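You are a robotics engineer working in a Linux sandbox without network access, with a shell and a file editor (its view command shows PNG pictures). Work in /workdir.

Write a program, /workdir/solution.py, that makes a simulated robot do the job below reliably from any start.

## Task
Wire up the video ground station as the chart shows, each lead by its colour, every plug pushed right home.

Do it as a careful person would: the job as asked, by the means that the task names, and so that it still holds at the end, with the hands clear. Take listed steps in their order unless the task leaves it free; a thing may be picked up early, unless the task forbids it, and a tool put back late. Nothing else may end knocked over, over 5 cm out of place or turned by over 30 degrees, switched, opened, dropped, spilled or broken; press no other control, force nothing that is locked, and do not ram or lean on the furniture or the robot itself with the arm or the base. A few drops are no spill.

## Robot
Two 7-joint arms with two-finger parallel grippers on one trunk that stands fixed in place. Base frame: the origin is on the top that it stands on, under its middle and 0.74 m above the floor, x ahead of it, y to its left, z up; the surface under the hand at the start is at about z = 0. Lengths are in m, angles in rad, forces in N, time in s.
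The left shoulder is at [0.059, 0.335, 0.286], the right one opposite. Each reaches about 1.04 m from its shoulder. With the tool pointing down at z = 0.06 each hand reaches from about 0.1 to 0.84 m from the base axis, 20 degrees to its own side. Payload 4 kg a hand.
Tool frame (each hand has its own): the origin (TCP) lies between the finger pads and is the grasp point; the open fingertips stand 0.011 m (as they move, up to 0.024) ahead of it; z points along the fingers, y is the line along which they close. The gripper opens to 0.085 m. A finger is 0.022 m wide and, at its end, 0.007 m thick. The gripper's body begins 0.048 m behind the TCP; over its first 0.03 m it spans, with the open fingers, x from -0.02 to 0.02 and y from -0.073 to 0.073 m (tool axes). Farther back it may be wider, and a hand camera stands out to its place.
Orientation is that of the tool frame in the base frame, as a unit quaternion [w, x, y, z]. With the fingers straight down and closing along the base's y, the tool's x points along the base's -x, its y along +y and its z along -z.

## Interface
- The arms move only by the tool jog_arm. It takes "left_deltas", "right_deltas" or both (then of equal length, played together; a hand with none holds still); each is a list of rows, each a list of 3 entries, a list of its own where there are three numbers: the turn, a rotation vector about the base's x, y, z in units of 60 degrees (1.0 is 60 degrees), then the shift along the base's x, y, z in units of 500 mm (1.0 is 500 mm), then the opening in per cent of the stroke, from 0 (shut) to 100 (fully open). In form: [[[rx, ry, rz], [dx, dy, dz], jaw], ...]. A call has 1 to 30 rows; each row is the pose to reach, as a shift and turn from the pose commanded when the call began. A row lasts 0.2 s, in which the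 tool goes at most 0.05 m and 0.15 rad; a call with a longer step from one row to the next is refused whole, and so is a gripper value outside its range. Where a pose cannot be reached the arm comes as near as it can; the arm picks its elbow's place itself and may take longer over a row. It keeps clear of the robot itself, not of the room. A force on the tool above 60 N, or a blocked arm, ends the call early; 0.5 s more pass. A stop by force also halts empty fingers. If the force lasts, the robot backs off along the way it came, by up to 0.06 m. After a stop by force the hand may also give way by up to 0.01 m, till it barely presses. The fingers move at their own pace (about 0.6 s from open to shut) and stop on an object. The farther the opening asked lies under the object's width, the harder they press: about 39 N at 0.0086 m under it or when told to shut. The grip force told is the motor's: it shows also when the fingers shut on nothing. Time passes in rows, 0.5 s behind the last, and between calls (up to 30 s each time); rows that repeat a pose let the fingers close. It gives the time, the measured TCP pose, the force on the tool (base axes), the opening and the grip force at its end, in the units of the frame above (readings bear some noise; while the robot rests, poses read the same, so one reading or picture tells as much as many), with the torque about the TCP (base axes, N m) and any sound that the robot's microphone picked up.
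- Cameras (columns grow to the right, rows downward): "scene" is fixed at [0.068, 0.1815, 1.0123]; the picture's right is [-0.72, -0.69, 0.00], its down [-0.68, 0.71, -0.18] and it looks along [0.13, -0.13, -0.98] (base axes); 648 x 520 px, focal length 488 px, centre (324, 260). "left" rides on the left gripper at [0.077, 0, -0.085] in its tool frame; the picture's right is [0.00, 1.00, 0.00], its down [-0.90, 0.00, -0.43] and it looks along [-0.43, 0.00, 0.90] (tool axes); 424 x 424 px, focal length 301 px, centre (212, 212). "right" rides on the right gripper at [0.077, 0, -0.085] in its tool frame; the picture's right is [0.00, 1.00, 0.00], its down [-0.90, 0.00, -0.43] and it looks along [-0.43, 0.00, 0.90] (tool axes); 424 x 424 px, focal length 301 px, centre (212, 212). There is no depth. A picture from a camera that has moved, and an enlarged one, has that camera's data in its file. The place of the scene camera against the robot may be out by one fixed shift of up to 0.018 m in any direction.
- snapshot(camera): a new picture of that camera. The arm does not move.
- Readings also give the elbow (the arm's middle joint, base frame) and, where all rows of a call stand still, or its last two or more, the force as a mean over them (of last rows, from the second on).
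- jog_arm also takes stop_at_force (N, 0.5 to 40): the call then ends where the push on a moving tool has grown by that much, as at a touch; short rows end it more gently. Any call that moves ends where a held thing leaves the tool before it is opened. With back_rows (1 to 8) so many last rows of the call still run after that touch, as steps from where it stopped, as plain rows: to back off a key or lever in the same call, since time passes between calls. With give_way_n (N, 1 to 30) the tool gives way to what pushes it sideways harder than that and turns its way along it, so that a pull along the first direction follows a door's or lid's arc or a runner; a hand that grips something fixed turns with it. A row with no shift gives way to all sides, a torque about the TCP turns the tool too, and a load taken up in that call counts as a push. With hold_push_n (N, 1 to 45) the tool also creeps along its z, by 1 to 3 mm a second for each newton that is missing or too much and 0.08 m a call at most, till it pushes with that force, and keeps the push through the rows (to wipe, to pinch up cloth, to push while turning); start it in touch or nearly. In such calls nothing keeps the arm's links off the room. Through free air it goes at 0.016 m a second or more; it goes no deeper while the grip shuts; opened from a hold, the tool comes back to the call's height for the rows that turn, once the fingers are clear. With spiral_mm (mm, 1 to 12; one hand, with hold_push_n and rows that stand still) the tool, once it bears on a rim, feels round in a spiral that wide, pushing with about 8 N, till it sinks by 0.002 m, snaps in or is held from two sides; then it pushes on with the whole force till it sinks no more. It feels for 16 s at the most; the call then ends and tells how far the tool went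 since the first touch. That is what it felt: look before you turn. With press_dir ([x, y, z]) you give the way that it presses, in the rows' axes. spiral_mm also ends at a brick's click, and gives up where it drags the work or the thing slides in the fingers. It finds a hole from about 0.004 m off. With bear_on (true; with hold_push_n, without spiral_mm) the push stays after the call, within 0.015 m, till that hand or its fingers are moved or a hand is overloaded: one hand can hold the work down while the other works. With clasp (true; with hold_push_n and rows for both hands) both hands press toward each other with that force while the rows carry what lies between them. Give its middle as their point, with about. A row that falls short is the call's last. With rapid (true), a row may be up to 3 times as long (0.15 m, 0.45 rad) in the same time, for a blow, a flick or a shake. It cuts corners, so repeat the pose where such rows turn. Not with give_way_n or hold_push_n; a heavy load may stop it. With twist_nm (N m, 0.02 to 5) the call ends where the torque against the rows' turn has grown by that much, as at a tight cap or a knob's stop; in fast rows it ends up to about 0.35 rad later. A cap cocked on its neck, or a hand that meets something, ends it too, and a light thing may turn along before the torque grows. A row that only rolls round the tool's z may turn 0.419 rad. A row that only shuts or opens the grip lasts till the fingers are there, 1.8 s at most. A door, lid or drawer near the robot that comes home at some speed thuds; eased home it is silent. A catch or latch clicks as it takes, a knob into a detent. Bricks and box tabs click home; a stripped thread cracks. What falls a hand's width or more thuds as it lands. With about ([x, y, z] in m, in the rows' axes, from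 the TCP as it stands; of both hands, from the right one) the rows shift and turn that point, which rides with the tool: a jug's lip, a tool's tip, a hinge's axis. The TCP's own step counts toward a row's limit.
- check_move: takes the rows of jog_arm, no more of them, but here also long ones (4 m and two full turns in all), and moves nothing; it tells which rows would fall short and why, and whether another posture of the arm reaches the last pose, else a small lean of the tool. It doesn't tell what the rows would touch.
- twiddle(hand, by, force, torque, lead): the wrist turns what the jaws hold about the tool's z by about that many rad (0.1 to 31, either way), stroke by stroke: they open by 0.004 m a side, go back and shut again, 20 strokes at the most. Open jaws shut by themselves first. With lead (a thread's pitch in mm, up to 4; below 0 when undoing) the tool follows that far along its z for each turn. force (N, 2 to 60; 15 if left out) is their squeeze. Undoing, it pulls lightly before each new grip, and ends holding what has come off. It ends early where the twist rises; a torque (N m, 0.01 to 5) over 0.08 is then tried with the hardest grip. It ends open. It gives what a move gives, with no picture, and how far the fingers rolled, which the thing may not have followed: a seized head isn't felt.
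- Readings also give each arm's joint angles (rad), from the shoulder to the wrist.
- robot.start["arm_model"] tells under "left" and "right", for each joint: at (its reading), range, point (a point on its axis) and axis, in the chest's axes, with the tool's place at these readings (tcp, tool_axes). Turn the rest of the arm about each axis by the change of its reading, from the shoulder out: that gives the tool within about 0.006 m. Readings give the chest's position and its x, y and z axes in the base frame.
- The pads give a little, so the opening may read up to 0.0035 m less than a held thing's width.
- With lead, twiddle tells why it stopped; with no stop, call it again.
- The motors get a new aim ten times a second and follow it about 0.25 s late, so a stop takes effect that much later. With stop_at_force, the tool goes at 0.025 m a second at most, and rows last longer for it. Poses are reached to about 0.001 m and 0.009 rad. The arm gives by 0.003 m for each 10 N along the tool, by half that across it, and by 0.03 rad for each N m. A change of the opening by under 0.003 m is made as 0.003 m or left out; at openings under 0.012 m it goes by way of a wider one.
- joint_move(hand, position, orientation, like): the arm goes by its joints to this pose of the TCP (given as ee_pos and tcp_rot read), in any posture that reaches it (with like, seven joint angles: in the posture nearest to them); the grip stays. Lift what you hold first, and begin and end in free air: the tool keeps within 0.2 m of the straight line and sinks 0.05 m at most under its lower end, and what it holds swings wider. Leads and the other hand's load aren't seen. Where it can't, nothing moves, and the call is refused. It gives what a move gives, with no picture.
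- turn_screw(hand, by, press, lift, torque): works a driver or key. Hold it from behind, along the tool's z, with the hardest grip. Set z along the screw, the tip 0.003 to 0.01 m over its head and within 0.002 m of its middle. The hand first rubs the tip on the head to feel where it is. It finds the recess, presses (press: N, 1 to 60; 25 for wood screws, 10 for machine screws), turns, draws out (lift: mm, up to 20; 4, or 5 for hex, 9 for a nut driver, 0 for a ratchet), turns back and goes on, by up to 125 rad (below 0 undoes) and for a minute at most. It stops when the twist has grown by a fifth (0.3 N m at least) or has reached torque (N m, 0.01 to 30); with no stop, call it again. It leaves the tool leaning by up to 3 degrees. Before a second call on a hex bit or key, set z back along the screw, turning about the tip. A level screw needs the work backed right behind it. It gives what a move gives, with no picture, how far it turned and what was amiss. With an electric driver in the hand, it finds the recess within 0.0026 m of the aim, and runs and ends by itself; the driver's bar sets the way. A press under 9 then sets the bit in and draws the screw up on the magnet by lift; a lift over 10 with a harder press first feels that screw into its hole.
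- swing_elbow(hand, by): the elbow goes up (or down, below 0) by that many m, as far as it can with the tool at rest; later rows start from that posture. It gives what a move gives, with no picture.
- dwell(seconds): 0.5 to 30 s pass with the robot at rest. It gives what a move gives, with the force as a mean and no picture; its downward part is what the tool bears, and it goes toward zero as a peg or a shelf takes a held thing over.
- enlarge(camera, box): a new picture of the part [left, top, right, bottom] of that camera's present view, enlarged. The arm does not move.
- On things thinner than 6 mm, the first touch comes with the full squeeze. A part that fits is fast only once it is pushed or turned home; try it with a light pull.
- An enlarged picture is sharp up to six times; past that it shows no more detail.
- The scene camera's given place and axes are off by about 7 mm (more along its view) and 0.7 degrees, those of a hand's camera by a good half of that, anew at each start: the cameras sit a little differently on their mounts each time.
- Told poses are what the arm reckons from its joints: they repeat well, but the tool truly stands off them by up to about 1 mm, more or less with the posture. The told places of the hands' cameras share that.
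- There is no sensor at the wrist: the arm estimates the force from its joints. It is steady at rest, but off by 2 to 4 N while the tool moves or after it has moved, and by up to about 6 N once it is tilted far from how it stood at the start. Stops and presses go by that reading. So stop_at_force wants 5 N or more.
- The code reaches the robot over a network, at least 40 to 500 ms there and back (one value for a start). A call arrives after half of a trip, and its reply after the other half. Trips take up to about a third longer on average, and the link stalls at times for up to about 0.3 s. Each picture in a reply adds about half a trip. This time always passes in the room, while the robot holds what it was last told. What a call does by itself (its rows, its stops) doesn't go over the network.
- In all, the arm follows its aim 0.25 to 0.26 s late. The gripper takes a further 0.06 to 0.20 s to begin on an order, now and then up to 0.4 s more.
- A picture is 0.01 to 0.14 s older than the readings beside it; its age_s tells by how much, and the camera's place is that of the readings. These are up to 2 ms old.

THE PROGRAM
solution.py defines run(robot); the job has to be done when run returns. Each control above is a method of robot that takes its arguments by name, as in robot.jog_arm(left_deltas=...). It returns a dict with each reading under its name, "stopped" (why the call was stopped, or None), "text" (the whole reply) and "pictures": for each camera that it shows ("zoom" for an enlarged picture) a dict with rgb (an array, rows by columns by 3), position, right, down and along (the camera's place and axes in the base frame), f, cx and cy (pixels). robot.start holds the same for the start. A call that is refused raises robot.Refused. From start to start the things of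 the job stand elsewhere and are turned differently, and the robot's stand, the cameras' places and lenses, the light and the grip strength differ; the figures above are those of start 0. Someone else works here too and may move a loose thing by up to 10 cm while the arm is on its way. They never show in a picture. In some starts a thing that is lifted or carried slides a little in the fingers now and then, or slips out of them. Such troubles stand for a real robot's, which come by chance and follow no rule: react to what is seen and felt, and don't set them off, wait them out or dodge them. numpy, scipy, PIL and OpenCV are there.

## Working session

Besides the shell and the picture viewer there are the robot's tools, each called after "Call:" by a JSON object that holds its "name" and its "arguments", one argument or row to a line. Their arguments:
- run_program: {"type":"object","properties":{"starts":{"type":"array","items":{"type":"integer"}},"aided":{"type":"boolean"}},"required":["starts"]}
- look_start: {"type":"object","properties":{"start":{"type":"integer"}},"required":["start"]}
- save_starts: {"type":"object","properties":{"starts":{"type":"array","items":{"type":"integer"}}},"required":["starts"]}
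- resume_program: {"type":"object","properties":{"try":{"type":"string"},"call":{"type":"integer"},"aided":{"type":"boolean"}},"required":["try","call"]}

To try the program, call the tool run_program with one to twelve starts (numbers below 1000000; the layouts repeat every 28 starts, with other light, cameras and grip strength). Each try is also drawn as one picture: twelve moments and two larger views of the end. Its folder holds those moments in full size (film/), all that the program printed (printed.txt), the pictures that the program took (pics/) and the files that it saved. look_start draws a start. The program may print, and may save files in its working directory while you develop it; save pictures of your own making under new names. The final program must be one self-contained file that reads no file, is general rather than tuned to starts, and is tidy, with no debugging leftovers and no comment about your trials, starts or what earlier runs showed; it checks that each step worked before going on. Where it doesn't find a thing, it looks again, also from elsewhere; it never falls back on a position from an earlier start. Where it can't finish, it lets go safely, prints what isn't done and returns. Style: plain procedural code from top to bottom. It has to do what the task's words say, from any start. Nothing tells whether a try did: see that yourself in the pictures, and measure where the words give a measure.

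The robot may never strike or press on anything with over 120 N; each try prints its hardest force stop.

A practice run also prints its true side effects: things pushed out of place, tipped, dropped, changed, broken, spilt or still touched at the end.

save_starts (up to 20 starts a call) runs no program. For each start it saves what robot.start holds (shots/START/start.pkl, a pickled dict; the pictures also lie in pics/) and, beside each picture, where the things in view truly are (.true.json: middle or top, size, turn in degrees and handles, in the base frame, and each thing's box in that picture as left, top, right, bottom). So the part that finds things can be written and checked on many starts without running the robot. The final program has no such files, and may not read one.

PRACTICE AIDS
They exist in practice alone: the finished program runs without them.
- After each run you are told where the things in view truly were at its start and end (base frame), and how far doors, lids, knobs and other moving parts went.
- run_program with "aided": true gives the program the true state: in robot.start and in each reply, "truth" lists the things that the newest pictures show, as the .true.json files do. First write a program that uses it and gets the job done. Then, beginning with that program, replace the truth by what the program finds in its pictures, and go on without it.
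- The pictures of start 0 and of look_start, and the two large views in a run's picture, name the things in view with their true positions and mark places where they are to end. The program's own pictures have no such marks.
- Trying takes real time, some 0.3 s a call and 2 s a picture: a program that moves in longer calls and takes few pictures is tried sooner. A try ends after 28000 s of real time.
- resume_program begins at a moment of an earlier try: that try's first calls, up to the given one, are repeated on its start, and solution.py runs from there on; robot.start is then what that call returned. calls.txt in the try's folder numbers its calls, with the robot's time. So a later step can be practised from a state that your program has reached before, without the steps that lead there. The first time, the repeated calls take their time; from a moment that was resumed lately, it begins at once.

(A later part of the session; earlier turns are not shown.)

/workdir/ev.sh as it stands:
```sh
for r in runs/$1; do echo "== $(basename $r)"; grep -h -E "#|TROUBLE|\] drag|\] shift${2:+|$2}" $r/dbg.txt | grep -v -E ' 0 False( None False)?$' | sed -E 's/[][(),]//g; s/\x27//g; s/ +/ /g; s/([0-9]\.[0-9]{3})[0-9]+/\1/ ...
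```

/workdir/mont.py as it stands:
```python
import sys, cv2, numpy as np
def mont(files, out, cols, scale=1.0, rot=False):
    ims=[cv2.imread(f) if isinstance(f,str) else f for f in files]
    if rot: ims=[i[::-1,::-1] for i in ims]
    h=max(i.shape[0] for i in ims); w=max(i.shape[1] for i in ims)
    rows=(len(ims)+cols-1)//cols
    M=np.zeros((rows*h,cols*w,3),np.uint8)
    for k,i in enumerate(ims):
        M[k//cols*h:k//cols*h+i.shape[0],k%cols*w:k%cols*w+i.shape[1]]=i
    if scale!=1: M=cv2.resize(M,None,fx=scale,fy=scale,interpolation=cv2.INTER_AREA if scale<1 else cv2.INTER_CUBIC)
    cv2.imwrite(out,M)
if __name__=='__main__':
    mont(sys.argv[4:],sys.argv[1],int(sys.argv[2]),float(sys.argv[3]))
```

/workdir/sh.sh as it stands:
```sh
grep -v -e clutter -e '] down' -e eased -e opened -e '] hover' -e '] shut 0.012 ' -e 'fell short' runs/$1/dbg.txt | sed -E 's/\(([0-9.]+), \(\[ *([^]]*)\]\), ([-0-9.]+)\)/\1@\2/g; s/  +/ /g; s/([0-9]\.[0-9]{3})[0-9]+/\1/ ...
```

```bash
cd /workdir && cat src/f_find.py src/g_act.py | tail -c +29001; cat src/z_dev.py; cat build.sh final.sh
```

```text
np.array([min(x, -0.08), y, 0.0])
    clear = np.r_[to_base(job["station"], here + max(pose[2], 0.06) * UP), pose[3:]]
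    square = np.array([pose[3] + wrap(2 * (job["station"][3] - pose[3])) / 2, 0.2])
    paths = []
    for place, share in itertools.product(free_places(job, job["lead"], here, 0.15) + [here], (0.0, 0.5, 1.0)):
        down = pinch_pose(to_base(job["station"], place), *(pose[3:5] + share * (square - pose[3:5])), 0.003)
        over = backed(down, 0.06)
        paths.append([pose, clear, over, down, over, raised(job, over, 0.2)])
    joints = np.tile(job["joints"][job["hand"]], (len(paths), 1))
    strains = np.r_[path_strain(job, job["hand"], joints, np.array(paths))[:-1], 0]
    set_down(job, paths[np.argmax(strains < 1)][1:])


def recover(job):
    """After a mishap, put down whatever is carried and bring the hand up to where it can swing."""
    for _ in range(2):
        job["pose"] = measured(job)
        if job["jaw"] == SHUT and not job["retreat"] and reading(job, "width") > 0.001:
            with contextlib.suppress(Trouble, job["robot"].Refused):
                lay_down(job)
    if job["jaw"] == SHUT:
        move(job, job["pose"], jaw=OPEN)
    if job["pose"][2] < 0.14:
        hover = backed(job["pose"], 0.04)
        move(job, *(job["retreat"] or [hover, raised(job, hover, 0.6)]), step=0.02)
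    job["retreat"] = []


# ---------------------------------------------------------------- the job

def clear_the_way(job, colour):
    """Lay one end of this lead aside, if both lie where the loops of other leads will cover them.
    Tells whether an end was seen to lie clear."""
    loops, wish = ASIDE[colour]
    found = search(job, colour, 2)[:2]
    if not all(under_loop(to_station(job["station"], plug[0]), loops) for plug in found):
        return True
    for rough in sorted(found, key=lambda plug: np.linalg.norm(to_station(job["station"], plug[0]) - wish)):
        places = handy_places(job, colour, rough, np.array(wish), 0.075, loops)
        plug, cables = measure(job, colour, rough)
        if plug and shift_plug(job, colour, plug, cables, places):
            break
    return False


def work_on(job, colour):
    """Plug in one end of this lead, or else bring an end to where it can be taken. Tells whether one went in."""
    sockets, loops = empty_sockets(job, colour), finished_leads(job)
    found = search(job, colour, len(sockets))
    places = [to_station(job["station"], plug[0]) for plug in found[:len(sockets)]]
    order = np.argsort([under_loop(place, loops) + abs(place[1] - SOCKETS[sockets[0], 1]) for place in places])
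    by_cable = job["setbacks"] % 4 == 3
    ends = []
    for rough in [found[k] for k in order] + found[len(sockets):4]:
        plug, cables = measure(job, colour, rough)
        if plug and all(np.linalg.norm(plug[0] - other[0]) > 0.01 for other, _ in ends):
            ends.append((plug, cables))
            if not by_cable and any(plug_in(job, colour, plug, cables, index) for index in sockets):
                return True
        if len(ends) == len(sockets):
            break
    ends = ends or [(rough, None) for rough in found[:1]]
    targets = []
    for plug, cables in ends:
        near = to_station(job["station"], on_plug(plug, [-0.04, 0, 0]))
        targets.append(handy_places(job, colour, plug, near, 0.25, loops if len(sockets) == 2 else ()))
        targets[-1].append(np.array([-0.13, 0.5 * SOCKETS[sockets[0], 1], 0]))
        if not by_cable and cables is not None and shift_plug(job, colour, plug, cables, targets[-1]):
            return False
    for (plug, _), places in zip(ends, targets):
        if drag_plug(job, colour, plug, places):
            return False
    raise Trouble("no hand can get at the " + colour + " lead")


def inspect(job):
    """Check the plugs that were put in. Press again those that look wrong, and others until each pop that was heard
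    is accounted for by a plug that is gone or one that snaps home."""
    job["unchecked"] = set(job["seated"])
    for fault, index, plug in check_sockets(job):
        if np.isinf(fault) and job["pops"]:
            forget_plug(job, index)
        elif fault > 1 or job["pops"]:
            press_again(job, index, plug)
        else:
            job["unchecked"].remove(index)
    job["pops"] = 0


def attempt(job, step, *details):
    """Do a step and give its result. After a mishap, bring the hand to safety and give False."""
    try:
        return step(job, *details)
    except (Trouble, job["robot"].Refused) as trouble:
        dbg(job, 'TROUBLE', *details, trouble)
        print("Setback:", trouble)
        with contextlib.suppress(job["robot"].Refused):
            recover(job)
        return False


def wire_up(job):
    """Plug in the leads in their order; one that keeps failing is put off until after the others."""
    for colour in ASIDE:
        for setbacks in range(4):
            job["setbacks"] = setbacks
            if attempt(job, clear_the_way, colour):
                break
    job["setbacks"] = 0
    tries = dict.fromkeys(WIRING, 0)
    for _ in range(MOST_STEPS):
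        waiting = [colour for colour in WIRING if empty_sockets(job, colour)]
        if job["pops"] or job["unchecked"] and not waiting:
            attempt(job, inspect)
        elif waiting:
            colour = min(waiting, key=lambda colour: tries[colour] // 8)
            tries[colour] += 1
            job["setbacks"] = 0 if attempt(job, work_on, colour) else job["setbacks"] + 1
        else:
            return


def run(robot):
    job = new_job(robot)
    if attempt(job, set_up) or attempt(job, set_up):
        wire_up(job)
    attempt(job, park)
    for colour, sockets in WIRING.items():
        for index in sockets:
            if index not in job["seated"]:
                print("Not done: the", colour, "lead is not in the socket", SOCKET_NAMES[index])
            elif index in job["unchecked"]:
                print("Not sure: the", colour, "plug may not be right home in the socket", SOCKET_NAMES[index])


import pickle as _pk, time as _tm
np.set_printoptions(precision=3, suppress=True, linewidth=250, legacy='1.25')
_out = []
class _Log:
    def __init__(s, r):
        s.r, s.start, s.Refused, s.n, s.log, s.truth = r, r.start, r.Refused, 0, [], []
        s.keep('start', {}, r.start)
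    def keep(s, name, kw, rep):
        rep = dict(rep)
        if rep.get('pictures'):
            s.truth = rep.get('truth') or []
            rep['pictures'] = {k: {a: (cv2.imencode('.png', b, [16, 1])[1] if a == 'rgb' else b) for a, b in p.items()} for k, p in rep['pictures'].items()}
        s.log.append((name, kw, rep))
    def __getattr__(s, name):
        def call(**kw):
            s.n += 1
            try: rep = getattr(s.r, name)(**kw)
            except s.r.Refused as e:
                s.log.append((name, kw, {'refused': str(e)})); _out.append('   REFUSED %d %s %s' % (s.n, name, e)); raise
            s.keep(name, kw, rep)
            if rep.get('heard') and 'snap' not in str(rep.get('heard')) or rep.get('stopped') and 'stop_at_force' not in kw:
                _out.append('   # %d %s %s | %s' % (s.n, name, rep.get('heard'), (rep.get('stopped') or '')[:110]))
            return rep
        return call
_run = run
_jobs = []
def dbg(job, *a, truth=None):
    s = '[%d] ' % job['robot'].n + ' '.join(str(x) for x in a).replace('array', '')
    T = [t for t in job['robot'].truth if 'plug' in t['name']]
    if truth is not None and T:
        t = min(T, key=lambda t: np.linalg.norm(truth[0] - t['centre']))
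        e = 1000 * ((truth[0] - t['centre']) @ truth[1] + [0.0025 * ('video' in t['name']), 0, 0])
        s += ' ERR %s yaw %.1f pitch %.1f (tilt %s)' % (e.round(1), np.degrees(wrap(heading(truth)[0] - np.radians(t.get('yaw', 0) + 90))), np.degrees(heading(truth)[1]), t.get('tilt'))
    _out.append(s)
    _jobs.append((job['robot'].n, a[0], {k: (dict(v) if isinstance(v, dict) else v) for k, v in job.items() if k in ('hand', 'seated', 'station', 'stations', 'mounts', 'pose', 'joints', 'hold')}, {h: c['table'] for h, c in job['cameras'].items()}, truth))
def run(robot):
    L = _Log(robot); t = _tm.time()
    try: _run(L)
    finally:
        print('real time', round(_tm.time() - t), 'calls', L.n, 'troubles', sum('TROUBLE' in s for s in _out))
        _pk.dump(L.log, open('log.pkl', 'wb')); _pk.dump(_jobs, open('jobs.pkl', 'wb')); open('dbg.txt', 'w').write('\n'.join(_out) + '\n')
cd /workdir/src; cat a_head.py b_plan.py c_move.py d_cam.py e_plug.py f_find.py g_act.py z_dev.py > ../solution.py; python -m pyflakes ../solution.py 2>/dev/null || python -m py_compile ../solution.py
cd /workdir/src; cat a_head.py b_plan.py c_move.py d_cam.py e_plug.py f_find.py g_act.py | grep -v 'dbg(' > ../final.py; cd ..; python -m pyflakes final.py 2>/dev/null || python -m py_compile final.py; awk 'length>120{print FILENAME": "FNR": "length}' final.py; wc -l final.py
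```

```bash
cd /workdir && bash ev.sh '021_start317' 'push' 130 | head -70
```

```text
== 021_start317
40 shift yellow 3 288 left 0.3 0.0 0.001 0.0 -0.126 -0.289
69 shift red 3 240 left 0.0 0.0 0.001 0.0 -0.239 -0.164
119 push 14.6 snap -2.1 -0.7 0.8 0.012
143 push 18.1 snap -3.3 0.1 1.1 0.012
165 push 14.9 snap -2.6 0.6 -0.5 0.012
188 push 16.4 snap 1.3 2.6 -1.8 0.012
222 push 15.1 snap -28.1 -2.3 6.8 0.012
244 push 15.1 snap -23. -6.1 7.2 0.012
267 shift red 4 320 left 0.3 0.0 0.001 3.141 -0.233 0.039
 # 318 jog_arm pop | 
325 push 13.4 snap -23.6 -4.4 4.9 0.012
347 push 18.4 None -26.5 9.2 10.1 0.012
357 push 15.6 None -24.4 8.4 7.9 0.016
368 push 16.5 None -1.8 1.2 2.7 0.012
378 push 16.5 None -0.5 0.3 0.9 0.012
388 push 16.1 None -29.8 -0.5 11.6 0.012
403 push 16.2 None -23.8 -7. 9.1 0.012
413 push 16.4 None -24.7 -3.9 7.8 0.012
437 push 15.6 snap -22. -8.2 7.4 0.012
476 push 15.7 snap -2. 1.3 3.7 0.012
501 push 14.6 snap -23.3 -5.9 7.5 0.012
529 push 17.4 None -24.8 8.7 7.5 0.012
554 push 16.8 None -26.6 6. 11. 0.012
577 push 18.8 None -28.4 8. 11.1 0.012
600 push 16.8 None -25.8 7.1 9.6 0.012
625 push 17.2 None -25.8 7.5 7.8 0.012
648 push 17.4 None -25.3 6.9 8.1 0.012
673 push 16.8 None -25.6 7.3 10.2 0.012
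696 push 17.8 None -25.3 9.1 9.1 0.012
719 push 17.4 None -25.3 6.9 6.2 0.012
742 push 16.8 None -26.7 8.4 7.8 0.012
767 push 17.8 None -26.6 9.5 6.6 0.012
790 push 17.5 None -25.4 7.3 10. 0.012
815 push 18.9 None -27.4 6.7 10.6 0.012
840 push 18.5 None 2.1 4.4 1.6 0.012
864 push 19.3 None 0.7 2.6 3.9 0.012
887 T the plug has left its socket
935 T green no hand can get at the green lead
983 T green no hand can get at the green lead
1032 T green no hand can get at the green lead
1081 T green no hand can get at the green lead
1129 T green no hand can get at the green lead
1178 T green no hand can get at the green lead
1226 T green no hand can get at the green lead
1250 drag green 4 112 False
1250 T green no hand can get at the green lead
1300 drag green 4 428 left -0.083 -0.133 -0.239 0. -0.162 -0.2 -0.097
 # 1305 jog_arm None | stopped in row 9 left hand: the arm was blocked; the commanded pose is now the measured one
1305 T green stopped in row 9 left hand: the arm was blocked; the commanded pose is now the measured one
1349 T green no hand can get at the green lead
1401 drag green 4 468 left -0.079 -0.137 -0.143 0. -0.102 -0.092 0.172
1453 drag green 4 452 right -0.086 -0.101 -0.393 0. -0.2 -0.038 0.891
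1512 T green no hand can get at the green lead
1566 drag green 4 454 left -0.086 -0.104 2.603 -0.35 -0.176 -0.19 0.282
1616 drag green 4 498 right -0.092 -0.112 -0.343 0. -0.116 -0.159 0.291
1676 T green no hand can get at the green lead
1725 T green no hand can get at the green lead
1760 T green no hand can get at the green lead
1806 T green no hand can get at the green lead
1860 drag green 4 444 left -0.108 -0.108 -0.489 0. -0.176 -0.193 0.082
1905 T green no hand can get at the green lead
1942 T green no hand can get at the green lead
1984 drag green 4 392 left -0.083 -0.13 2.699 -0.35 -0.161 -0.19 0.191
1989 T green the hand fell short of its goal
2039 T green no hand can get at the green lead
2089 T green no hand can get at the green lead
2141 drag green 4 376 left -0.102 -0.139 -0.146 0. -0.156 -0.215 -0.008
 # 2160 joint_move pop | 
2186 T green no hand can get at the green lead
```

```bash
cd /workdir && bash sh.sh 021_start317 | sed -n '40,135p' | cut -c1-150
```

```text
[202] measure white right 0.98 (([0.301, 0.323, 0.006]), ([-13.911, -0.21 ])) ERR [ 0.5 -0.4 -0.3] yaw 0.1 pitch -0.2 (tilt 90)
[205] plug_in white 6 600 ('right', (0.2, -0.004, 0.001), -0.242, 0.0) [-0.116 0.049 0. ] (([0.388, 0.284, 0.138, 0.034]), 0.194)
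[218] line_up 0.75 [ 0.039 -0.451 0.042] 0.6 0.75 [ 0. -0.002] ERR [ 0.9 0.3 -0.2] yaw -0.0 pitch 0.1 (tilt 91)
[222] push 15.1 snap [-28.1 -2.3 6.8] 0.012
[228] search white 301 [0.96@-0.108, 0.05 , 0.56@-0.049, -0.04 , 0.55@-0.127, 0.032, 0.52@-0.124, -0
[234] measure white right 0.97 (([0.281, 0.098, 0.006]), ([37.894, -0.807])) ERR [ 0.4 -0.9 -0.3] yaw -0.1 pitch -0.8 (tilt 89)
[235] plug_in white 4 40 ('right', (0.2, -0.004, 0.001), 0.661, 0.0) None False
[242] line_up 0.74 [ 0.014 -0.377 0.015] 0.7 0.76 [ 0.003 -0.298] ERR [ 1.2 -0.3 -0.4] yaw -0.3 pitch 0.2 (tilt 91)
[244] push 15.1 snap [-23. -6.1 7.2] 0.012
[250] search red 301 [0.98@-0.127, -0.073, 0.81@-0.232, -0.169, 0.62@-0.154, -0.076, 0.45@-0.19 , -0
[256] measure red right 0.96 (([ 0.156, -0.117, 0.005]), ([-44.428, -0.48 ])) ERR [ 0.7 -0.6 -0.8] yaw -0.4 pitch -0.5 (tilt 90)
[262] measure red right 0.87 (([ 0.263, -0.022, 0.006]), ([ 1.701, -0.333])) ERR [ 0.2 -0.3 -0.3] yaw -0.3 pitch -0.3 (tilt 90)
[267] shift red 4 320 ('left', (0.3, 0.0, 0.001, 3.141), ([-0.233, 0.039]))
[282] search red 301 [0.96@-0.129, -0.071, 0.5@-0.156, -0.063, 0.5@-0.227, 0.045, 0.47@-0.179, -0.04
[285] search red 301 [0.96@-0.129, -0.071, 0.5@-0.156, -0.063, 0.5@-0.227, 0.045, 0.47@-0.179, -0.04
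[288] search red 301 [0.96@-0.129, -0.071, 0.51@-0.178, -0.048, 0.5@-0.156, -0.063, 0.5@-0.227, 0.04
[290] search red 301 [0.96@-0.129, -0.071, 0.51@-0.178, -0.048, 0.5@-0.156, -0.063, 0.5@-0.227, 0.04
[295] search red 301 [0.96@-0.129, -0.069, 0.9@-0.232, 0.038, 0.61@-0.258, 0.038, 0.51@-0.178, -0.04
[301] measure red right 0.96 (([0.156, 0.087, 0.005]), ([3.853, 0.062])) ERR [ 0.4 -0.3 -0.5] yaw -0.1 pitch 0.1 (tilt 90)
[301] plug_in red 0 20 False None False
[307] measure red right 0.89 (([ 0.262, -0.023, 0.006]), ([-19.133, -0.317])) ERR [ 0.9 -0.4 -0.5] yaw -0.1 pitch -0.3 (tilt 90)
[312] plug_in red 5 600 ('right', (0.42, -0.008, 0.001), -0.333, 0.0) [-0.116 0.202 0. ] (([0.601, 0.097, 0.5 , 0.522]), 0.193)
 # 318 jog_arm pop | 
[323] line_up 0.86 [ 0.021 -0.449 0.035] 1.3 0.77 [ 0.003 -0.003] ERR [ 3.1 -0. -0.9] yaw 0.0 pitch 0.0 (tilt 90)
[325] push 13.4 snap [-23.6 -4.4 4.9] 0.012
[331] check 3 0.98 0.2 0.2 ERR [ 0.4 -0.9 -0.3] yaw 0.0 pitch -0.3 (tilt 90)
[332] check 4 0.98 0.2 -0.3 ERR [ 0.9 -0.9 -0.1] yaw -0.4 pitch -0.1 (tilt 90)
[333] check 5 0.97 0.3 0.1 ERR [ 0.6 -0.8 0. ] yaw 0.0 pitch -0.1 (tilt 90)
[334] check 6 0.85 0.1 0.4 ERR [ 0.7 -0.9 0. ] yaw 0.2 pitch -0.1 (tilt 90)
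[336] check 7 1.0 0.8 0.5 ERR [-0. -1. 0.9] yaw 0.4 pitch -0.1 (tilt 93)
[337] check 8 0.93 2.5 -7.1 ERR [-0.5 0.9 3.8] yaw 0.8 pitch -1.0 (tilt 79)
[338] check 9 0.83 -0.0 0.2 ERR [ 0.5 -0.7 0.1] yaw 0.1 pitch 0.1 (tilt 91)
[346] shut 0.012 [-0.18 -0.262 -0.434 -6.207 3.026 -0.276] [0.1 3.5 3.7]
[347] push 18.4 None [-26.5 9.2 10.1] 0.012
[356] shut 0.016 [ 0.254 -0.266 0.622 -0.485 0.505 0.218] [-2.1 2.3 1.6]
[357] push 15.6 None [-24.4 8.4 7.9] 0.016
[368] push 16.5 None [-1.8 1.2 2.7] 0.012
[378] push 16.5 None [-0.5 0.3 0.9] 0.012
[388] push 16.1 None [-29.8 -0.5 11.6] 0.012
[403] push 16.2 None [-23.8 -7. 9.1] 0.012
[413] push 16.4 None [-24.7 -3.9 7.8] 0.012
[419] search red 301 [0.99@-0.096, 0.196, 0.6@-0.114, 0.175, 0.58@-0.055, 0.007, 0.54@-0.189, -0.025
[425] measure red right 0.97 (([0.294, 0.245, 0.006]), ([43.65 , 0.353])) ERR [-0.5 -0.9 0.1] yaw 179.7 pitch 0.4 (tilt 90)
[426] plug_in red 0 40 ('right', (0.2, -0.004, 0.001), 0.761, 0.0) None False
[433] line_up 0.83 [ 0.67 -0.205 0.771] 0.9 0.72 [-0.002 -0.3 ] ERR [ 0.3 -0.2 -0.5] yaw 179.3 pitch 0.1 (tilt 90)
[437] push 15.6 snap [-22. -8.2 7.4] 0.012
[443] search yellow 301 [0.99@-0.039, -0.2 , 0.68@-0.067, -0.202, 0.6@-0.088, -0.197, 0.56@-0.12 , -
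[445] search yellow 301 [0.99@-0.039, -0.2 , 0.68@-0.067, -0.202, 0.6@-0.088, -0.197, 0.56@-0.12 , -
[448] search yellow 301 [0.99@-0.039, -0.2 , 0.97@-0.113, -0.291, 0.68@-0.067, -0.202, 0.6@-0.088, -
[454] measure yellow right 0.98 (([ 0.276, -0.241, 0.006]), ([-29.707, 0.065])) ERR [ 1. -0.5 0. ] yaw 0.3 pitch 0.1 (tilt 90)
[461] plug_in yellow 1 600 ('left', (0.08, -0.004, 0.001), -0.518, 0.5) [-0.116 0.172 0. ] (([0.381, 0.755, 0.2 , 0.588]), 0.262)
[474] line_up 0.92 [0.038 0.486 0.029] 3.7 0.96 [0.151 0.27 ] ERR [ 1.1 -0. -0.4] yaw 0.1 pitch -0.1 (tilt 92)
[476] push 15.7 snap [-2. 1.3 3.7] 0.012
[482] search yellow 301 [1.0@-0.12 , 0.189, 0.78@-0.149, 0.258, 0.75@-0.092, 0.241, 0.73@-0.051, 0.2
[488] measure yellow left 0.97 (([0.271, 0.237, 0.006]), ([-69.962, -0.653])) ERR [-0.4 1.3 -0.3] yaw -54.0 pitch -0.7 (tilt 90)
[492] plug_in yellow 2 20 ('right', (0.2, -0.004, 0.001), -1.221, 0.0) None False
[499] line_up 0.97 [ 1.288 -0.399 1.448] 2.8 0.96 [-0.014 0.004] ERR [-1.1 -0.2 -0.7] yaw 22.8 pitch -0.3 (tilt 90)
[501] push 14.6 snap [-23.3 -5.9 7.5] 0.012
[507] check 0 0.99 0.6 -0.1 ERR [ 0.9 -0.8 -0. ] yaw 179.8 pitch -0.3 (tilt 90)
[508] check 1 0.87 -1.0 -0.1 ERR [ 2.9 -0.7 0. ] yaw -0.3 pitch 0.0 (tilt 91)
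[509] check 2 0.91 0.4 0.5 ERR [ 0.4 -0.8 -0. ] yaw 148.4 pitch 0.0 (tilt 90)
[511] check 3 0.98 0.2 -0.3 ERR [ 0.4 -0.9 -0.3] yaw -0.4 pitch -0.3 (tilt 90)
[512] check 4 0.96 0.1 0.2 ERR [ 1. -1.1 -0.1] yaw 0.1 pitch -0.2 (tilt 89)
[513] check 5 0.99 0.3 -0.2 ERR [ 0.6 -0.8 0. ] yaw -0.3 pitch -0.2 (tilt 89)
[514] check 6 0.83 0.1 0.1 ERR [ 0.7 -0.9 0. ] yaw 0.0 pitch -0.2 (tilt 89)
[516] check 7 1.0 0.2 -0.2 ERR [ 0.5 -1.2 -0.1] yaw -0.3 pitch -0.2 (tilt 91)
[517] check 8 0.92 3.1 -8.2 ERR [-1.1 0.1 5. ] yaw -0.3 pitch -0.6 (tilt 81)
[518] check 9 0.81 -0.1 0.0 ERR [ 0.6 -1.1 0.2] yaw -0.1 pitch 0.1 (tilt 90)
[528] shut 0.012 [ 0.042 0.337 0.066 -9.697 3.01 2.518] [0.3 4.2 3.1]
[529] push 17.4 None [-24.8 8.7 7.5] 0.012
[535] check 0 0.97 -0.1 -0.2 ERR [0.9 1. 0.1] yaw 179.8 pitch -0.1 (tilt 90)
[536] check 1 0.88 -1.6 -0.3 ERR [3. 1. 0.3] yaw -0.3 pitch 0.1 (tilt 91)
[537] check 2 0.91 -0.3 -0.5 ERR [0.8 0.6 0.2] yaw 147.6 pitch 0.1 (tilt 90)
[539] check 3 0.98 -0.4 -0.2 ERR [0.8 1. 0.4] yaw -0.2 pitch -0.3 (tilt 90)
[540] check 4 0.95 -0.5 0.2 ERR [1.5 0.8 0.1] yaw 0.2 pitch -0.1 (tilt 89)
[541] check 5 0.98 -0.2 -0.1 ERR [1.2 1.1 0. ] yaw -0.1 pitch -0.2 (tilt 89)
[542] check 6 0.85 -0.2 -1.5 ERR [1.2 0.3 0.2] yaw -1.4 pitch 0.1 (tilt 89)
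[544] check 7 0.99 0.4 0.0 ERR [0.7 1. 0.2] yaw 0.1 pitch -0.2 (tilt 91)
[545] check 8 0.91 3.2 -7.5 ERR [-0.8 2. 4.8] yaw 0.5 pitch -0.5 (tilt 81)
[546] check 9 0.83 0.5 0.3 ERR [ 0.6 1.1 -0.1] yaw 0.3 pitch -0.0 (tilt 90)
[553] shut 0.012 [ -0.633 -0.296 -0.036 -17.892 7.395 -4.426] [ 0.6 -0.8 3.5]
[554] push 16.8 None [-26.6 6. 11. ] 0.012
[560] check 0 0.97 -0.2 -0.3 ERR [1.1 0.9 0.1] yaw 179.7 pitch -0.2 (tilt 90)
[561] check 1 0.84 -1.6 -0.3 ERR [3. 0.9 0.3] yaw -0.2 pitch 0.0 (tilt 91)
[562] check 2 0.91 -0.3 -0.5 ERR [0.8 0.4 0.1] yaw 147.5 pitch 0.0 (tilt 90)
[564] check 3 0.98 -0.1 -0.1 ERR [0.5 1.1 0.4] yaw -0.1 pitch -0.3 (tilt 90)
[565] check 4 0.96 -0.2 0.2 ERR [1.1 0.9 0.2] yaw 0.2 pitch -0.1 (tilt 89)
[566] check 5 0.98 -0.1 -0.1 ERR [1.1 1.1 0. ] yaw -0.1 pitch -0.1 (tilt 89)
[567] check 6 0.85 0.0 -1.4 ERR [1. 0.3 0.2] yaw -1.4 pitch 0.0 (tilt 89)
[569] check 7 0.99 0.4 -0.1 ERR [0.7 1.1 0.2] yaw -0.0 pitch -0.2 (tilt 91)
[570] check 8 0.88 3.3 -7.4 ERR [-0.9 2. 4.8] yaw -0.4 pitch -0.6 (tilt 82)
[571] check 9 0.83 0.4 0.1 ERR [ 0.7 1. -0.1] yaw 0.1 pitch 0.0 (tilt 90)
[576] shut 0.012 [-0.886 -0.496 -0.136 -9.922 -0.906 4.037] [-1.1 0.1 2.7]
[577] push 18.8 None [-28.4 8. 11.1] 0.012
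[583] check 0 0.97 -0.1 -0.3 ERR [0.9 1. 0.1] yaw 179.7 pitch -0.1 (tilt 90)
[584] check 1 0.87 -1.5 -0.2 ERR [2.9 1. 0.3] yaw -0.2 pitch 0.1 (tilt 91)
```

```bash
cd /workdir && cat vw.py calls.py; ls runs/021_start317 runs/021_start317/film; bash ev.sh '018_start317' 'push|plug_in' 130
```

```text
import sys,pickle,cv2,numpy as np
from mont import mont
def pics(run,ns):
    L=pickle.load(open(f'/workdir/runs/{run}/log.pkl','rb')); out=[]
    for n in ns:
        k=n
        while not L[k][2].get('pictures'): k-=1
        im=cv2.imdecode(list(L[k][2]['pictures'].values())[0]['rgb'],1)[::-1,::-1,::-1].copy()
        cv2.putText(im,f'{run[4:]}:{k}',(4,18),0,0.6,(255,255,255),1); out.append(im)
    return out
if __name__=='__main__':
    ims=[]
    for a in sys.argv[3:]:
        run,ns=a.split(':'); ims+=pics(run,[int(x) for x in ns.split(',')])
    mont(ims,'/workdir/v/a.png',int(sys.argv[1]),float(sys.argv[2]))
import sys,pickle,numpy as np
L=pickle.load(open(f'/workdir/runs/{sys.argv[1]}/log.pkl','rb')); h=sys.argv[2]
for i in range(int(sys.argv[3]),int(sys.argv[4])+1):
    n,kw,r=L[i]; d=kw.get(h+'_deltas')
    if h+'_ee_pos' not in r: print(i,n); continue
    print(i,n[:5],d and (len(d),np.round(np.array(d[-1][1])*500).tolist(),d[-1][2]),r[h+'_ee_pos'],r[h+'_wrist_force'],r[h+'_width'],np.round(r[h+'_joint angles'],2).tolist(),r.get('heard') or '',(r['stopped'] or '')[:60])
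runs/021_start317:
calls.txt
dbg.txt
film
film.png
jobs.pkl
log.pkl
pics
printed.txt
solution.py

runs/021_start317/film:
00_0s.png
01_113s.png
02_306s.png
03_600s.png
04_1022s.png
05_1547s.png
06_2346s.png
07_3048s.png
08_3753s.png
09_4381s.png
10_5392s.png
11_6427s.png
== 018_start317
41 shift yellow 3 288 left 0.3 0.0 0.001 0.0 -0.126 -0.289
72 shift red 3 288 left 0.0 0.0 0.001 0.0 -0.239 -0.161
109 in orange 9 40 right 0.42 -0.004 0.001 -0.171 -0.5
119 push 14.3 snap -2.1 -0.2 0.8 0.012
132 in orange 7 40 right 0.2 -0.004 0.001 0.986 0.0
144 push 15.7 snap -4. 1.3 0.1 0.012
157 in green 8 40 right 0.42 -0.004 0.001 0.286 -0.25
168 push 14.0 snap -2.6 -0.8 -0.5 0.012
181 in green 3 40 right 0.2 -0.004 0.001 1.060 0.0
190 push 14.6 snap -22.9 -4.5 5.9 0.012
207 in white 6 600 right 0.2 -0.004 0.001 -0.241 0.0 -0.116 0.049 0. 0.388 0.47 0.152 0.112 0.178
222 push 15.5 snap -26.8 -1.1 6.4 0.012
235 in white 4 40 right 0.2 -0.004 0.001 0.610 0.0
247 push 15.3 snap -24.8 -4.6 6.5 0.012
287 shift red 4 352 left 0.3 0.0 0.001 3.141 -0.233 -0.273
326 in red 5 600 left 0.2 -0.004 0.001 -0.412 0.0 -0.116 0.202 0. 0.615 0.321 0.68 0.202 0.897
341 push 15.8 snap -1.8 1.8 1.4 0.012
357 in red 0 40 right 0.2 -0.004 0.001 0.948 0.0
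369 push 15.9 snap -21.4 -8. 6.9 0.012
393 in yellow 1 600 left 0.08 -0.004 0.001 -0.528 0.5 -0.116 0.172 0. 0.381 0.567 0.175 0.485 0.166
406 push 15.8 snap -2.1 0.9 0.6 0.012
422 in yellow 2 40 right 0.2 -0.004 0.001 -0.962 0.0
433 push 16.5 snap -22.6 -7.5 8. 0.012
```

```bash
cd /workdir && python vw.py 4 0.85 021_start317:250,282,305,309,315,335,337,345 && python calls.py 021_start317 right 313 323 | cut -c1-200
```

```text
313 jog_a (2, [-7.0, -7.0, -77.0], 25) [0.2256, -0.011, 0.0723] [-0.2, -0.2, 1.6] 0.0208 [1.0, 0.68, -0.62, 2.11, 1.04, 0.94, 0.44]  
314 enlarge
315 jog_a (2, [12.0, -3.0, -25.0], 25) [0.2381, -0.0147, 0.0475] [-0.9, 0.9, 0.4] 0.0208 [1.0, 0.73, -0.57, 2.12, 1.12, 0.89, 0.38]  
316 jog_a (3, [8.0, -3.0, -20.0], 25) [0.2469, -0.017, 0.0278] [-0.9, 0.8, 2.5] 0.0208 [1.0, 0.78, -0.53, 2.13, 1.19, 0.85, 0.34]  
317 jog_a (1, [0.0, 0.0, 0.0], 0) [0.2465, -0.0165, 0.0282] [-1.5, 1.6, 2.3] 0.012 [1.0, 0.78, -0.53, 2.13, 1.19, 0.85, 0.34]  
318 jog_a (26, [47.0, -12.0, 485.0], 0) [0.2941, -0.0289, 0.5129] [-1.2, 1.1, -1.4] 0.012 [0.39, -0.12, -0.58, 1.4, 0.13, 1.42, 1.99] pop 
319 jog_a (19, [50.0, 275.0, 89.0], 0) [0.3437, 0.2469, 0.6012] [-1.0, 0.4, -0.5] 0.012 [1.06, 0.53, -0.62, 0.46, 0.72, 1.57, 1.83]  
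320 dwell None [0.3438, 0.2465, 0.6015] [-1.0, 0.1, 0.1] 0.012 [1.05, 0.53, -0.62, 0.47, 0.71, 1.57, 1.83]  
321 jog_a (26, [-93.0, -141.0, -377.0], 0) [0.2509, 0.105, 0.2245] [-0.8, 2.0, -0.9] 0.012 [0.95, 0.35, -0.6, 1.94, 0.92, 0.83, 1.02]  
322 jog_a (12, [79.0, -44.0, -154.0], 0) [0.3293, 0.0619, 0.0707] [-1.3, 0.6, -0.6] 0.012 [0.92, 0.7, -0.43, 1.94, 1.13, 0.75, 0.96]  
323 enlarge
```

View /workdir/v/a.png

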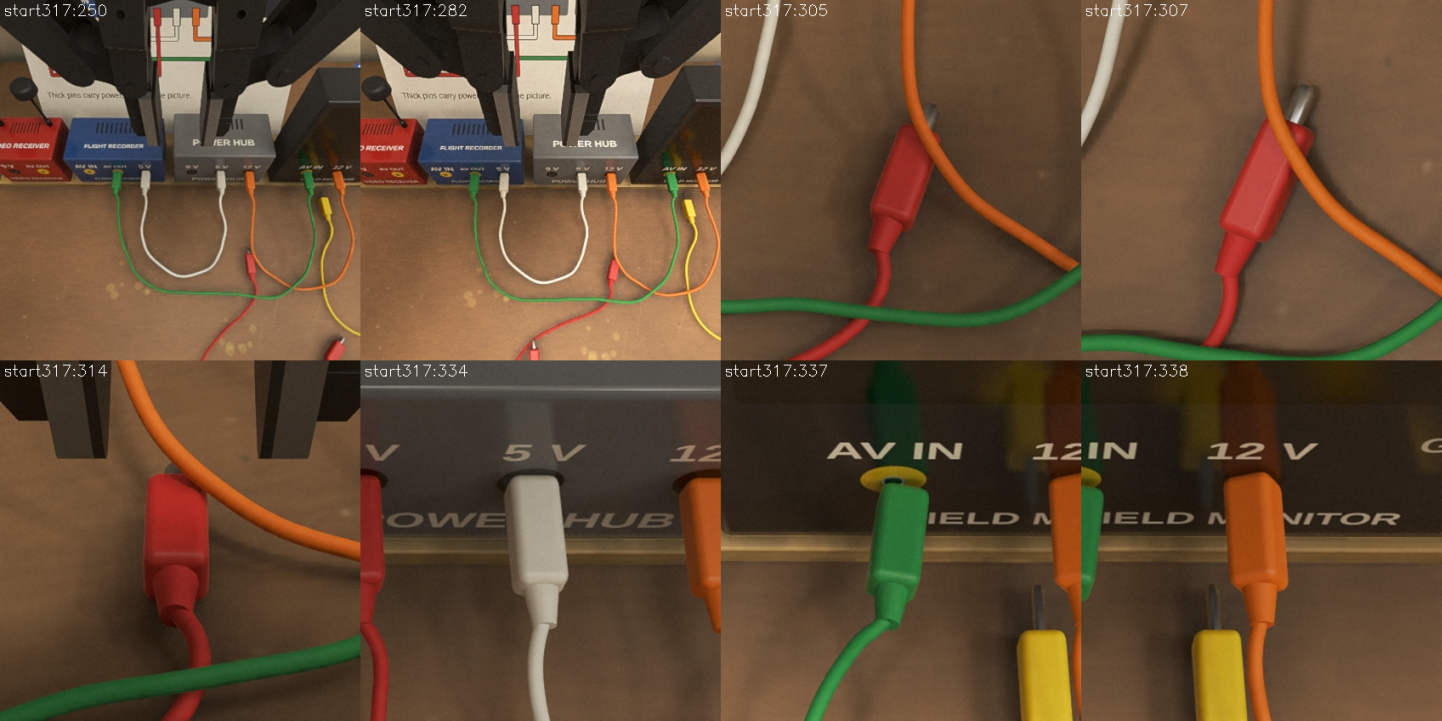

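```bash
cd /workdir && grep -E '^\[(25[6-9]|26[0-9]|30[0-9]|31[0-2])\]' runs/021_start317/dbg.txt | cut -c1-150; echo; grep -E '^\[(25[6-9]|26[0-9]|27[0-9]|28[0-9]|3[012][0-9])\]' runs/018_start317/dbg.txt | grep -v search| cut -c1-150; cat jl.py; cat src/d_cam.py | sed -n 1,200p
```

```text
[256] measure red right 0.96 (([ 0.156, -0.117,  0.005]), ([-44.428,  -0.48 ])) ERR [ 0.7 -0.6 -0.8] yaw -0.4 pitch -0.5 (tilt 90)
[256] clutter 0.42 [0 1 0]
[256] clutter 0.58 [0 1]
[256] clutter 0.42 [0 1 0]
[256] clutter 0.58 [0 1]
[262] measure red right 0.87 (([ 0.263, -0.022,  0.006]), ([ 1.701, -0.333])) ERR [ 0.2 -0.3 -0.3] yaw -0.3 pitch -0.3 (tilt 90)
[262] clutter 0.2 [96 68 73]
[262] clutter 0.42 [66 44 47]
[262] clutter 0.08 [115  82  98]
[262] clutter 0.58 [50 30]
[262] clutter 0.2 [96 68 73]
[262] clutter 0.42 [66 44 47]
[262] clutter 0.08 [115  82  98]
[262] clutter 0.58 [50 30]
[267] shift red 4 320 ('left', (0.3, 0.0, 0.0012, 3.141592653589793), ([-0.233,  0.039]))
[269] hover 0.99 [-1.32   1.396 -0.011] [0.106 0.018] ERR [-0.6  0.8 -0.8] yaw -0.3 pitch -0.5 (tilt 90)
[301] measure red right 0.96 (([0.156, 0.087, 0.005]), ([3.853, 0.062])) ERR [ 0.4 -0.3 -0.5] yaw -0.1 pitch 0.1 (tilt 90)
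[301] clutter 0.2 [130  77 132]
[301] clutter 0.42 [41  6 59]
[301] clutter 0.08 [151 116 151]
[301] clutter 0.58 [6 3]
[301] clutter 0.2 [130  77 132]
[301] clutter 0.42 [41  6 59]
[301] clutter 0.08 [151 116 151]
[301] clutter 0.58 [6 3]
[301] plug_in red 0 20 False None False
[307] measure red right 0.89 (([ 0.262, -0.023,  0.006]), ([-19.133,  -0.317])) ERR [ 0.9 -0.4 -0.5] yaw -0.1 pitch -0.3 (tilt 90)
[307] clutter 0.2 [72 35 53]
[307] clutter 0.42 [36 13 22]
[307] clutter 0.08 [92 49 80]
[307] clutter 0.58 [20  5]
[312] plug_in red 5 600 ('right', (0.42, -0.008, 0.0012), -0.3339298218706324, 0.0) [-0.116  0.202  0.   ] (([0.601, 0.097, 0.5  , 0.522]), 0.19327205

[276] measure red right 0.96 (([ 0.156, -0.106,  0.005]), ([-40.864,  -0.56 ]))
[282] measure red right 0.88 (([ 0.261, -0.024,  0.006]), ([ 0.452, -0.607]))
[282] clutter 0.2 [92 64 72]
[282] clutter 0.42 [64 41 44]
[282] clutter 0.08 [107  76  97]
[282] clutter 0.58 [49 27]
[282] clutter 0.2 [92 64 72]
[282] clutter 0.42 [64 41 44]
[282] clutter 0.08 [107  76  97]
[282] clutter 0.58 [49 27]
[287] shift red 4 352 ('left', (0.3, 0.0, 0.0012, 3.141592653589793), ([-0.233, -0.273]))
[289] hover 0.98 [-0.946  1.468 -0.012] [0.036 0.016]
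[320] measure red right 0.97 (([ 0.153, -0.223,  0.006]), ([-23.607,  -0.128]))
[326] plug_in red 5 600 ('left', (0.2, -0.004, 0.0012), -0.41201127531784, 0.0) [-0.116  0.202  0.   ] (([0.615, 0.321, 0.68 , 0.202]), 0.897665390510
[328] hover 0.94 [-0.094  2.147 -0.011] [ 0.16 -0.01]
from sim0 import *
from mont import *
import glob,sim0
def load(run):
    L=pickle.load(open(f'/workdir/runs/{run}/log.pkl','rb')); J=pickle.load(open(f'/workdir/runs/{run}/jobs.pkl','rb'))
    T=open(f'/workdir/runs/{run}/dbg.txt').read().split('\n'); T=[t for t in T if t.startswith('[')]
    return L,[j+(t,) for j,t in zip(J,T)]
def view_at(L,n,j,tables,back=0):
    while not L[n][2].get('pictures') or back>0:
        back-=bool(L[n][2].get('pictures')); n-=1
    p=dict(list(L[n][2]['pictures'].values())[0]); p['rgb']=cv2.imdecode(p['rgb'],1)
    return dict(remount(p,j['mounts'][j['hand']]),table=tables[j['hand']],truth=L[n][2].get('truth'))
def tplug(t):
    a=turn('z',np.radians(t['yaw']+90))@turn('y',-np.radians(t['tilt']-90)); p=(np.array(t['centre']),a)
    return on_plug(p,[-0.0025*('video' in t['name']),0,0]),a
def nearest(v,p):
    t=min([t for t in v['truth'] if 'plug' in t['name']],key=lambda t:np.linalg.norm(p[0]-t['centre'])); return t
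def draw(v,plug,im=None,c=(255,0,0)):
    im=v['rgb'][:,:,::-1].copy() if im is None else im; P,N,s=outline(v,plug)
    for u in project(v,on_plug(plug,P)): cv2.circle(im,tuple((u*16-8).astype(int)),12,c,-1,cv2.LINE_AA,4)
    return im
def allruns(pat): return [d.split('/')[-1] for d in sorted(glob.glob('/workdir/runs/'+pat))]
# ---------------------------------------------------------------- pictures

def remount(picture, error):
    """The picture as a view, with the camera's place corrected by the error of its mount."""
    axes = np.column_stack([picture["right"], picture["down"], picture["along"]])
    return {"rgb": picture["rgb"], "f": picture["f"], "centre": np.array([picture["cx"], picture["cy"]]),
            "position": picture["position"] + axes @ error[:3],
            "axes": axes @ Rotation.from_rotvec(error[3:6]).as_matrix()}


def project(view, points):
    local = (np.asarray(points) - view["position"]) @ view["axes"]
    return view["centre"] + view["f"] * local[..., :2] / np.maximum(local[..., 2:], 1e-3)


def sample(view, image, points, outside=0):
    """An image's values where a two-dimensional array of points appears in the view."""
    pixels = (project(view, points) - 0.5).astype(np.float32)
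    return cv2.remap(image, pixels[..., 0], pixels[..., 1], cv2.INTER_LINEAR, borderValue=outside)


def grid(origin, across, down, columns, rows):
    return origin + np.arange(columns)[:, None] * across + np.arange(rows)[:, None, None] * down


def raw_picture(job):
    return job["robot"].snapshot(camera=job["hand"])["pictures"][job["hand"]]


def as_view(job, picture):
    return dict(remount(picture, job["mounts"][job["hand"]]), table=job["cameras"][job["hand"]]["table"])


def look(job):
    return as_view(job, raw_picture(job))


def enlarged(job, corner, side):
    """A view of a square part of the picture, given in pixels."""
    left, top, side = int(corner[0]), int(corner[1]), int(side)
    reply = job["robot"].enlarge(camera=job["hand"], box=[left, top, left + side, top + side])
    return as_view(job, reply["pictures"]["zoom"])


def look_closely(job, point, radius):
    """An enlarged view of what lies within the radius round the point."""
    pose = measured(job)
    local = (point - pose[:3]) @ tool_axes(pose)
    camera = job["cameras"][job["hand"]]
    size = camera["rgb"].shape[0]
    half = np.clip(camera["f"] * radius / np.linalg.norm(local - camera["position"]), size / 12, size / 2)
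    return enlarged(job, np.clip(project(camera, local), half, size - half) - half, 2 * half)


def table_colour(job, views):
    """The usual colour of the table in front of the station."""
    points = grid(np.array([-0.25, -0.3, 0]), np.array([0.004, 0, 0]), np.array([0, 0.004, 0]), 58, 170)
    colours = np.vstack([sample(view, view["rgb"], to_base(job["station"], points)).reshape(-1, 3) for view in views])
    return np.median(colours[colours.min(1) > 15], 0)


# ---------------------------------------------------------------- the station

def socket_match(view, station, index, reach):
    """Where a socket appears near its expected place, and how well it matches."""
    pitch = 0.0003
    half = 36 if index in VIDEO_SOCKETS else 18
    radius = np.hypot(*np.mgrid[-half:half + 1, -half:half + 1]) * pitch
    side = half + int(reach / pitch)
    corner = SOCKETS[index] + np.array([0, 1, 1]) * side * pitch
    face = grid(corner, np.array([0, -pitch, 0]), np.array([0, 0, -pitch]), 2 * side + 1, 2 * side + 1)
    patch = sample(view, view["rgb"].astype(np.float32), to_base(station, face))
    if index in VIDEO_SOCKETS:
        image, shape = patch[..., 1] - patch[..., 2], (radius < 0.008) & (radius > 0.0025)
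    else:
        image, shape = patch.mean(2), np.abs(radius - 0.0036) < 0.0005
    scores = cv2.matchTemplate(image, cv2.GaussianBlur(shape.astype(np.float32), (0, 0), 2), cv2.TM_CCOEFF_NORMED)
    _, score, _, (column, row) = cv2.minMaxLoc(scores)
    inside = 0 < min(row, column) and max(row, column) < len(scores) - 1
    return project(view, to_base(station, face[row + half, column + half])), score * inside


def socket_sightings(view, station, reach):
    """(socket, pixel) for each socket that is plainly seen."""
    sightings = []
    for index, pixel in enumerate(project(view, to_base(station, SOCKETS))):
        if np.all(np.abs(pixel - view["centre"]) < view["centre"] - 15):
            pixel, score = socket_match(view, station, index, reach)
            if score > (0.75 if index in VIDEO_SOCKETS else 0.62):
                sightings.append((index, pixel))
    return sightings


def guess_station(view):
    """The station pose that puts its four yellow video sockets on yellow spots of the view."""
    rgb = view["rgb"].astype(np.float32)
    yellow = np.minimum(rgb[..., 0], rgb[..., 1]) - rgb[..., 2]
    spots = np.sqrt(np.maximum(cv2.GaussianBlur(yellow, (0, 0), 2.5) - cv2.GaussianBlur(yellow, (0, 0), 8), 0))
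    origins = grid(np.array([0.26, -0.15, 0.0]), np.array([0.002, 0, 0]), np.array([0, 0.002, 0]), 150, 200)
    guesses = []
    for yaw in np.arange(-0.2, 0.201, 0.01):
        score = sum(sample(view, spots, origins + turn("z", yaw) @ SOCKETS[index]) for index in VIDEO_SOCKETS)
        guesses.append((score.max(), np.r_[origins[np.unravel_index(score.argmax(), score.shape)], yaw]))
    guesses.sort(key=lambda guess: -guess[0])
    return max((station for _, station in guesses[:12]), key=lambda station: len(socket_sightings(view, station, 0.005)))


def adjust(pictures, station, reaches):
    """Fit the camera's mount and the station's pose to the sockets in the pictures, which are sought within each of
    the reaches in turn. Also gives how many sockets fit."""
    values = np.r_[np.zeros(6), station]
    for reach in reaches:
        seen = [socket_sightings(remount(picture, values), values[6:], reach) for picture in pictures]

        def residuals(values):
            sockets = to_base(values[6:], SOCKETS)
            errors = [project(remount(picture, values), sockets[index]) - pixel
                      for picture, sightings in zip(pictures, seen) for index, pixel in sightings]
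            priors = np.r_[values[:3] / 0.012, values[3:6] / 0.02, values[8] / 0.001, (values[6:] - station) / 0.1]
            return np.concatenate([priors] + errors)

        fit = least_squares(residuals, values, loss="soft_l1", f_scale=0.5, x_scale=0.001)
        values = fit.x
    return values[:6], values[6:], int((np.linalg.norm(fit.fun[11:].reshape(-1, 2), axis=1) < 1.2).sum())


def find_station(job):
    """Look ahead from above the table's near edge until the row of sockets is recognised."""
    for y in (0.1, -0.05, 0.2):
        paths = [[aim(np.array([0.41, y, 0.05]), 0.44, 0.38, 0.0, tilt)] for tilt in (0.35, 0.25, 0.15)]
        if begin_path(job, paths, [0, 0.3, 0.6]) is None:
            continue
        picture = raw_picture(job)
        _, station, count = adjust([picture], guess_station(remount(picture, np.zeros(6))), (0.008, 0.004))
        if count >= 3:
            job["station"] = station
            return
    raise Trouble("the ground station was not found")


def calibrate(job, hand):
    """Measure the station and the camera's mount with this hand, from several directions."""
    station, pictures = job["station"], []
    side = 1 if hand == "left" else -1
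    for y, yaw, distance in ((0.15, 0.0, 0.24), (0.05, 0.65, 0.27), (0.05, -0.6, 0.27), (-0.1, 0.0, 0.26),
                             (0.1, 0.3, 0.3), (0.0, -0.3, 0.3), (0.2, 0.0, 0.34)):
        options = list(itertools.product((0.35, 0.2, 0.05), (0.0, -0.06 * side, -0.12 * side)))
        paths = [[aim(to_base(station, [0, y + aside, 0.048]), distance, 0.38, station[3] + yaw, tilt)]
                 for tilt, aside in options]
        if begin_path(job, paths, [2 * (0.35 - tilt) + 4 * abs(aside) for tilt, aside in options], [hand]) is not None:
            pictures.append(raw_picture(job))
        if len(pictures) >= 4:
            mount, fitted, count = adjust(pictures, station, (0.022, 0.012, 0.004))
            if count >= 14:
                job["mounts"][hand], job["stations"][hand], job["station"] = mount, fitted, fitted
                pose = measured(job)
                camera = remount(pictures[-1], mount)
                camera["position"] = (camera["position"] - pose[:3]) @ tool_axes(pose)
                camera["axes"] = tool_axes(pose).T @ camera["axes"]
                camera["table"] = table_colour(job, [remount(picture, mount) for picture in pictures])
                job["cameras"][hand] = camera
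                return
    raise Trouble("the " + hand + " camera could not make out the sockets")


def set_up(job):
    """Park the left arm, find the station and calibrate both hands on it."""
    rows = [[[0, 0, 0], [0, 0, 0], OPEN]]
    note(job, job["robot"].jog_arm(left_deltas=rows, right_deltas=rows))
    park(job)
    job["hand"] = "right"
    find_station(job)
    for hand in ("right", "left"):
        calibrate(job, hand)
    return True


def new_job(robot):
    """All that the program keeps track of."""
    job = {"robot": robot, "model": robot.start["arm_model"], "chest": np.array(robot.start["chest position"]),
           "hand": "left", "pose": np.zeros(6), "jaw": OPEN,  # the working hand and what it was last told
           "lead": None, "retreat": [],                       # what it took last, and its way back from a grip
           "station": np.array([0.36, 0.1, 0.0, 0.0]), "stations": {}, "mounts": {}, "cameras": {},
           "seated": {}, "unchecked": set(), "pops": 0,
           "setbacks": 0, "dice": np.random.default_rng(0)}
    job["other arm"] = {hand: skeleton(job, other, PARKED[None])[0][0] for hand, other in (HANDS, HANDS[::-1])}
    note(job, robot.start)
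    return job
```

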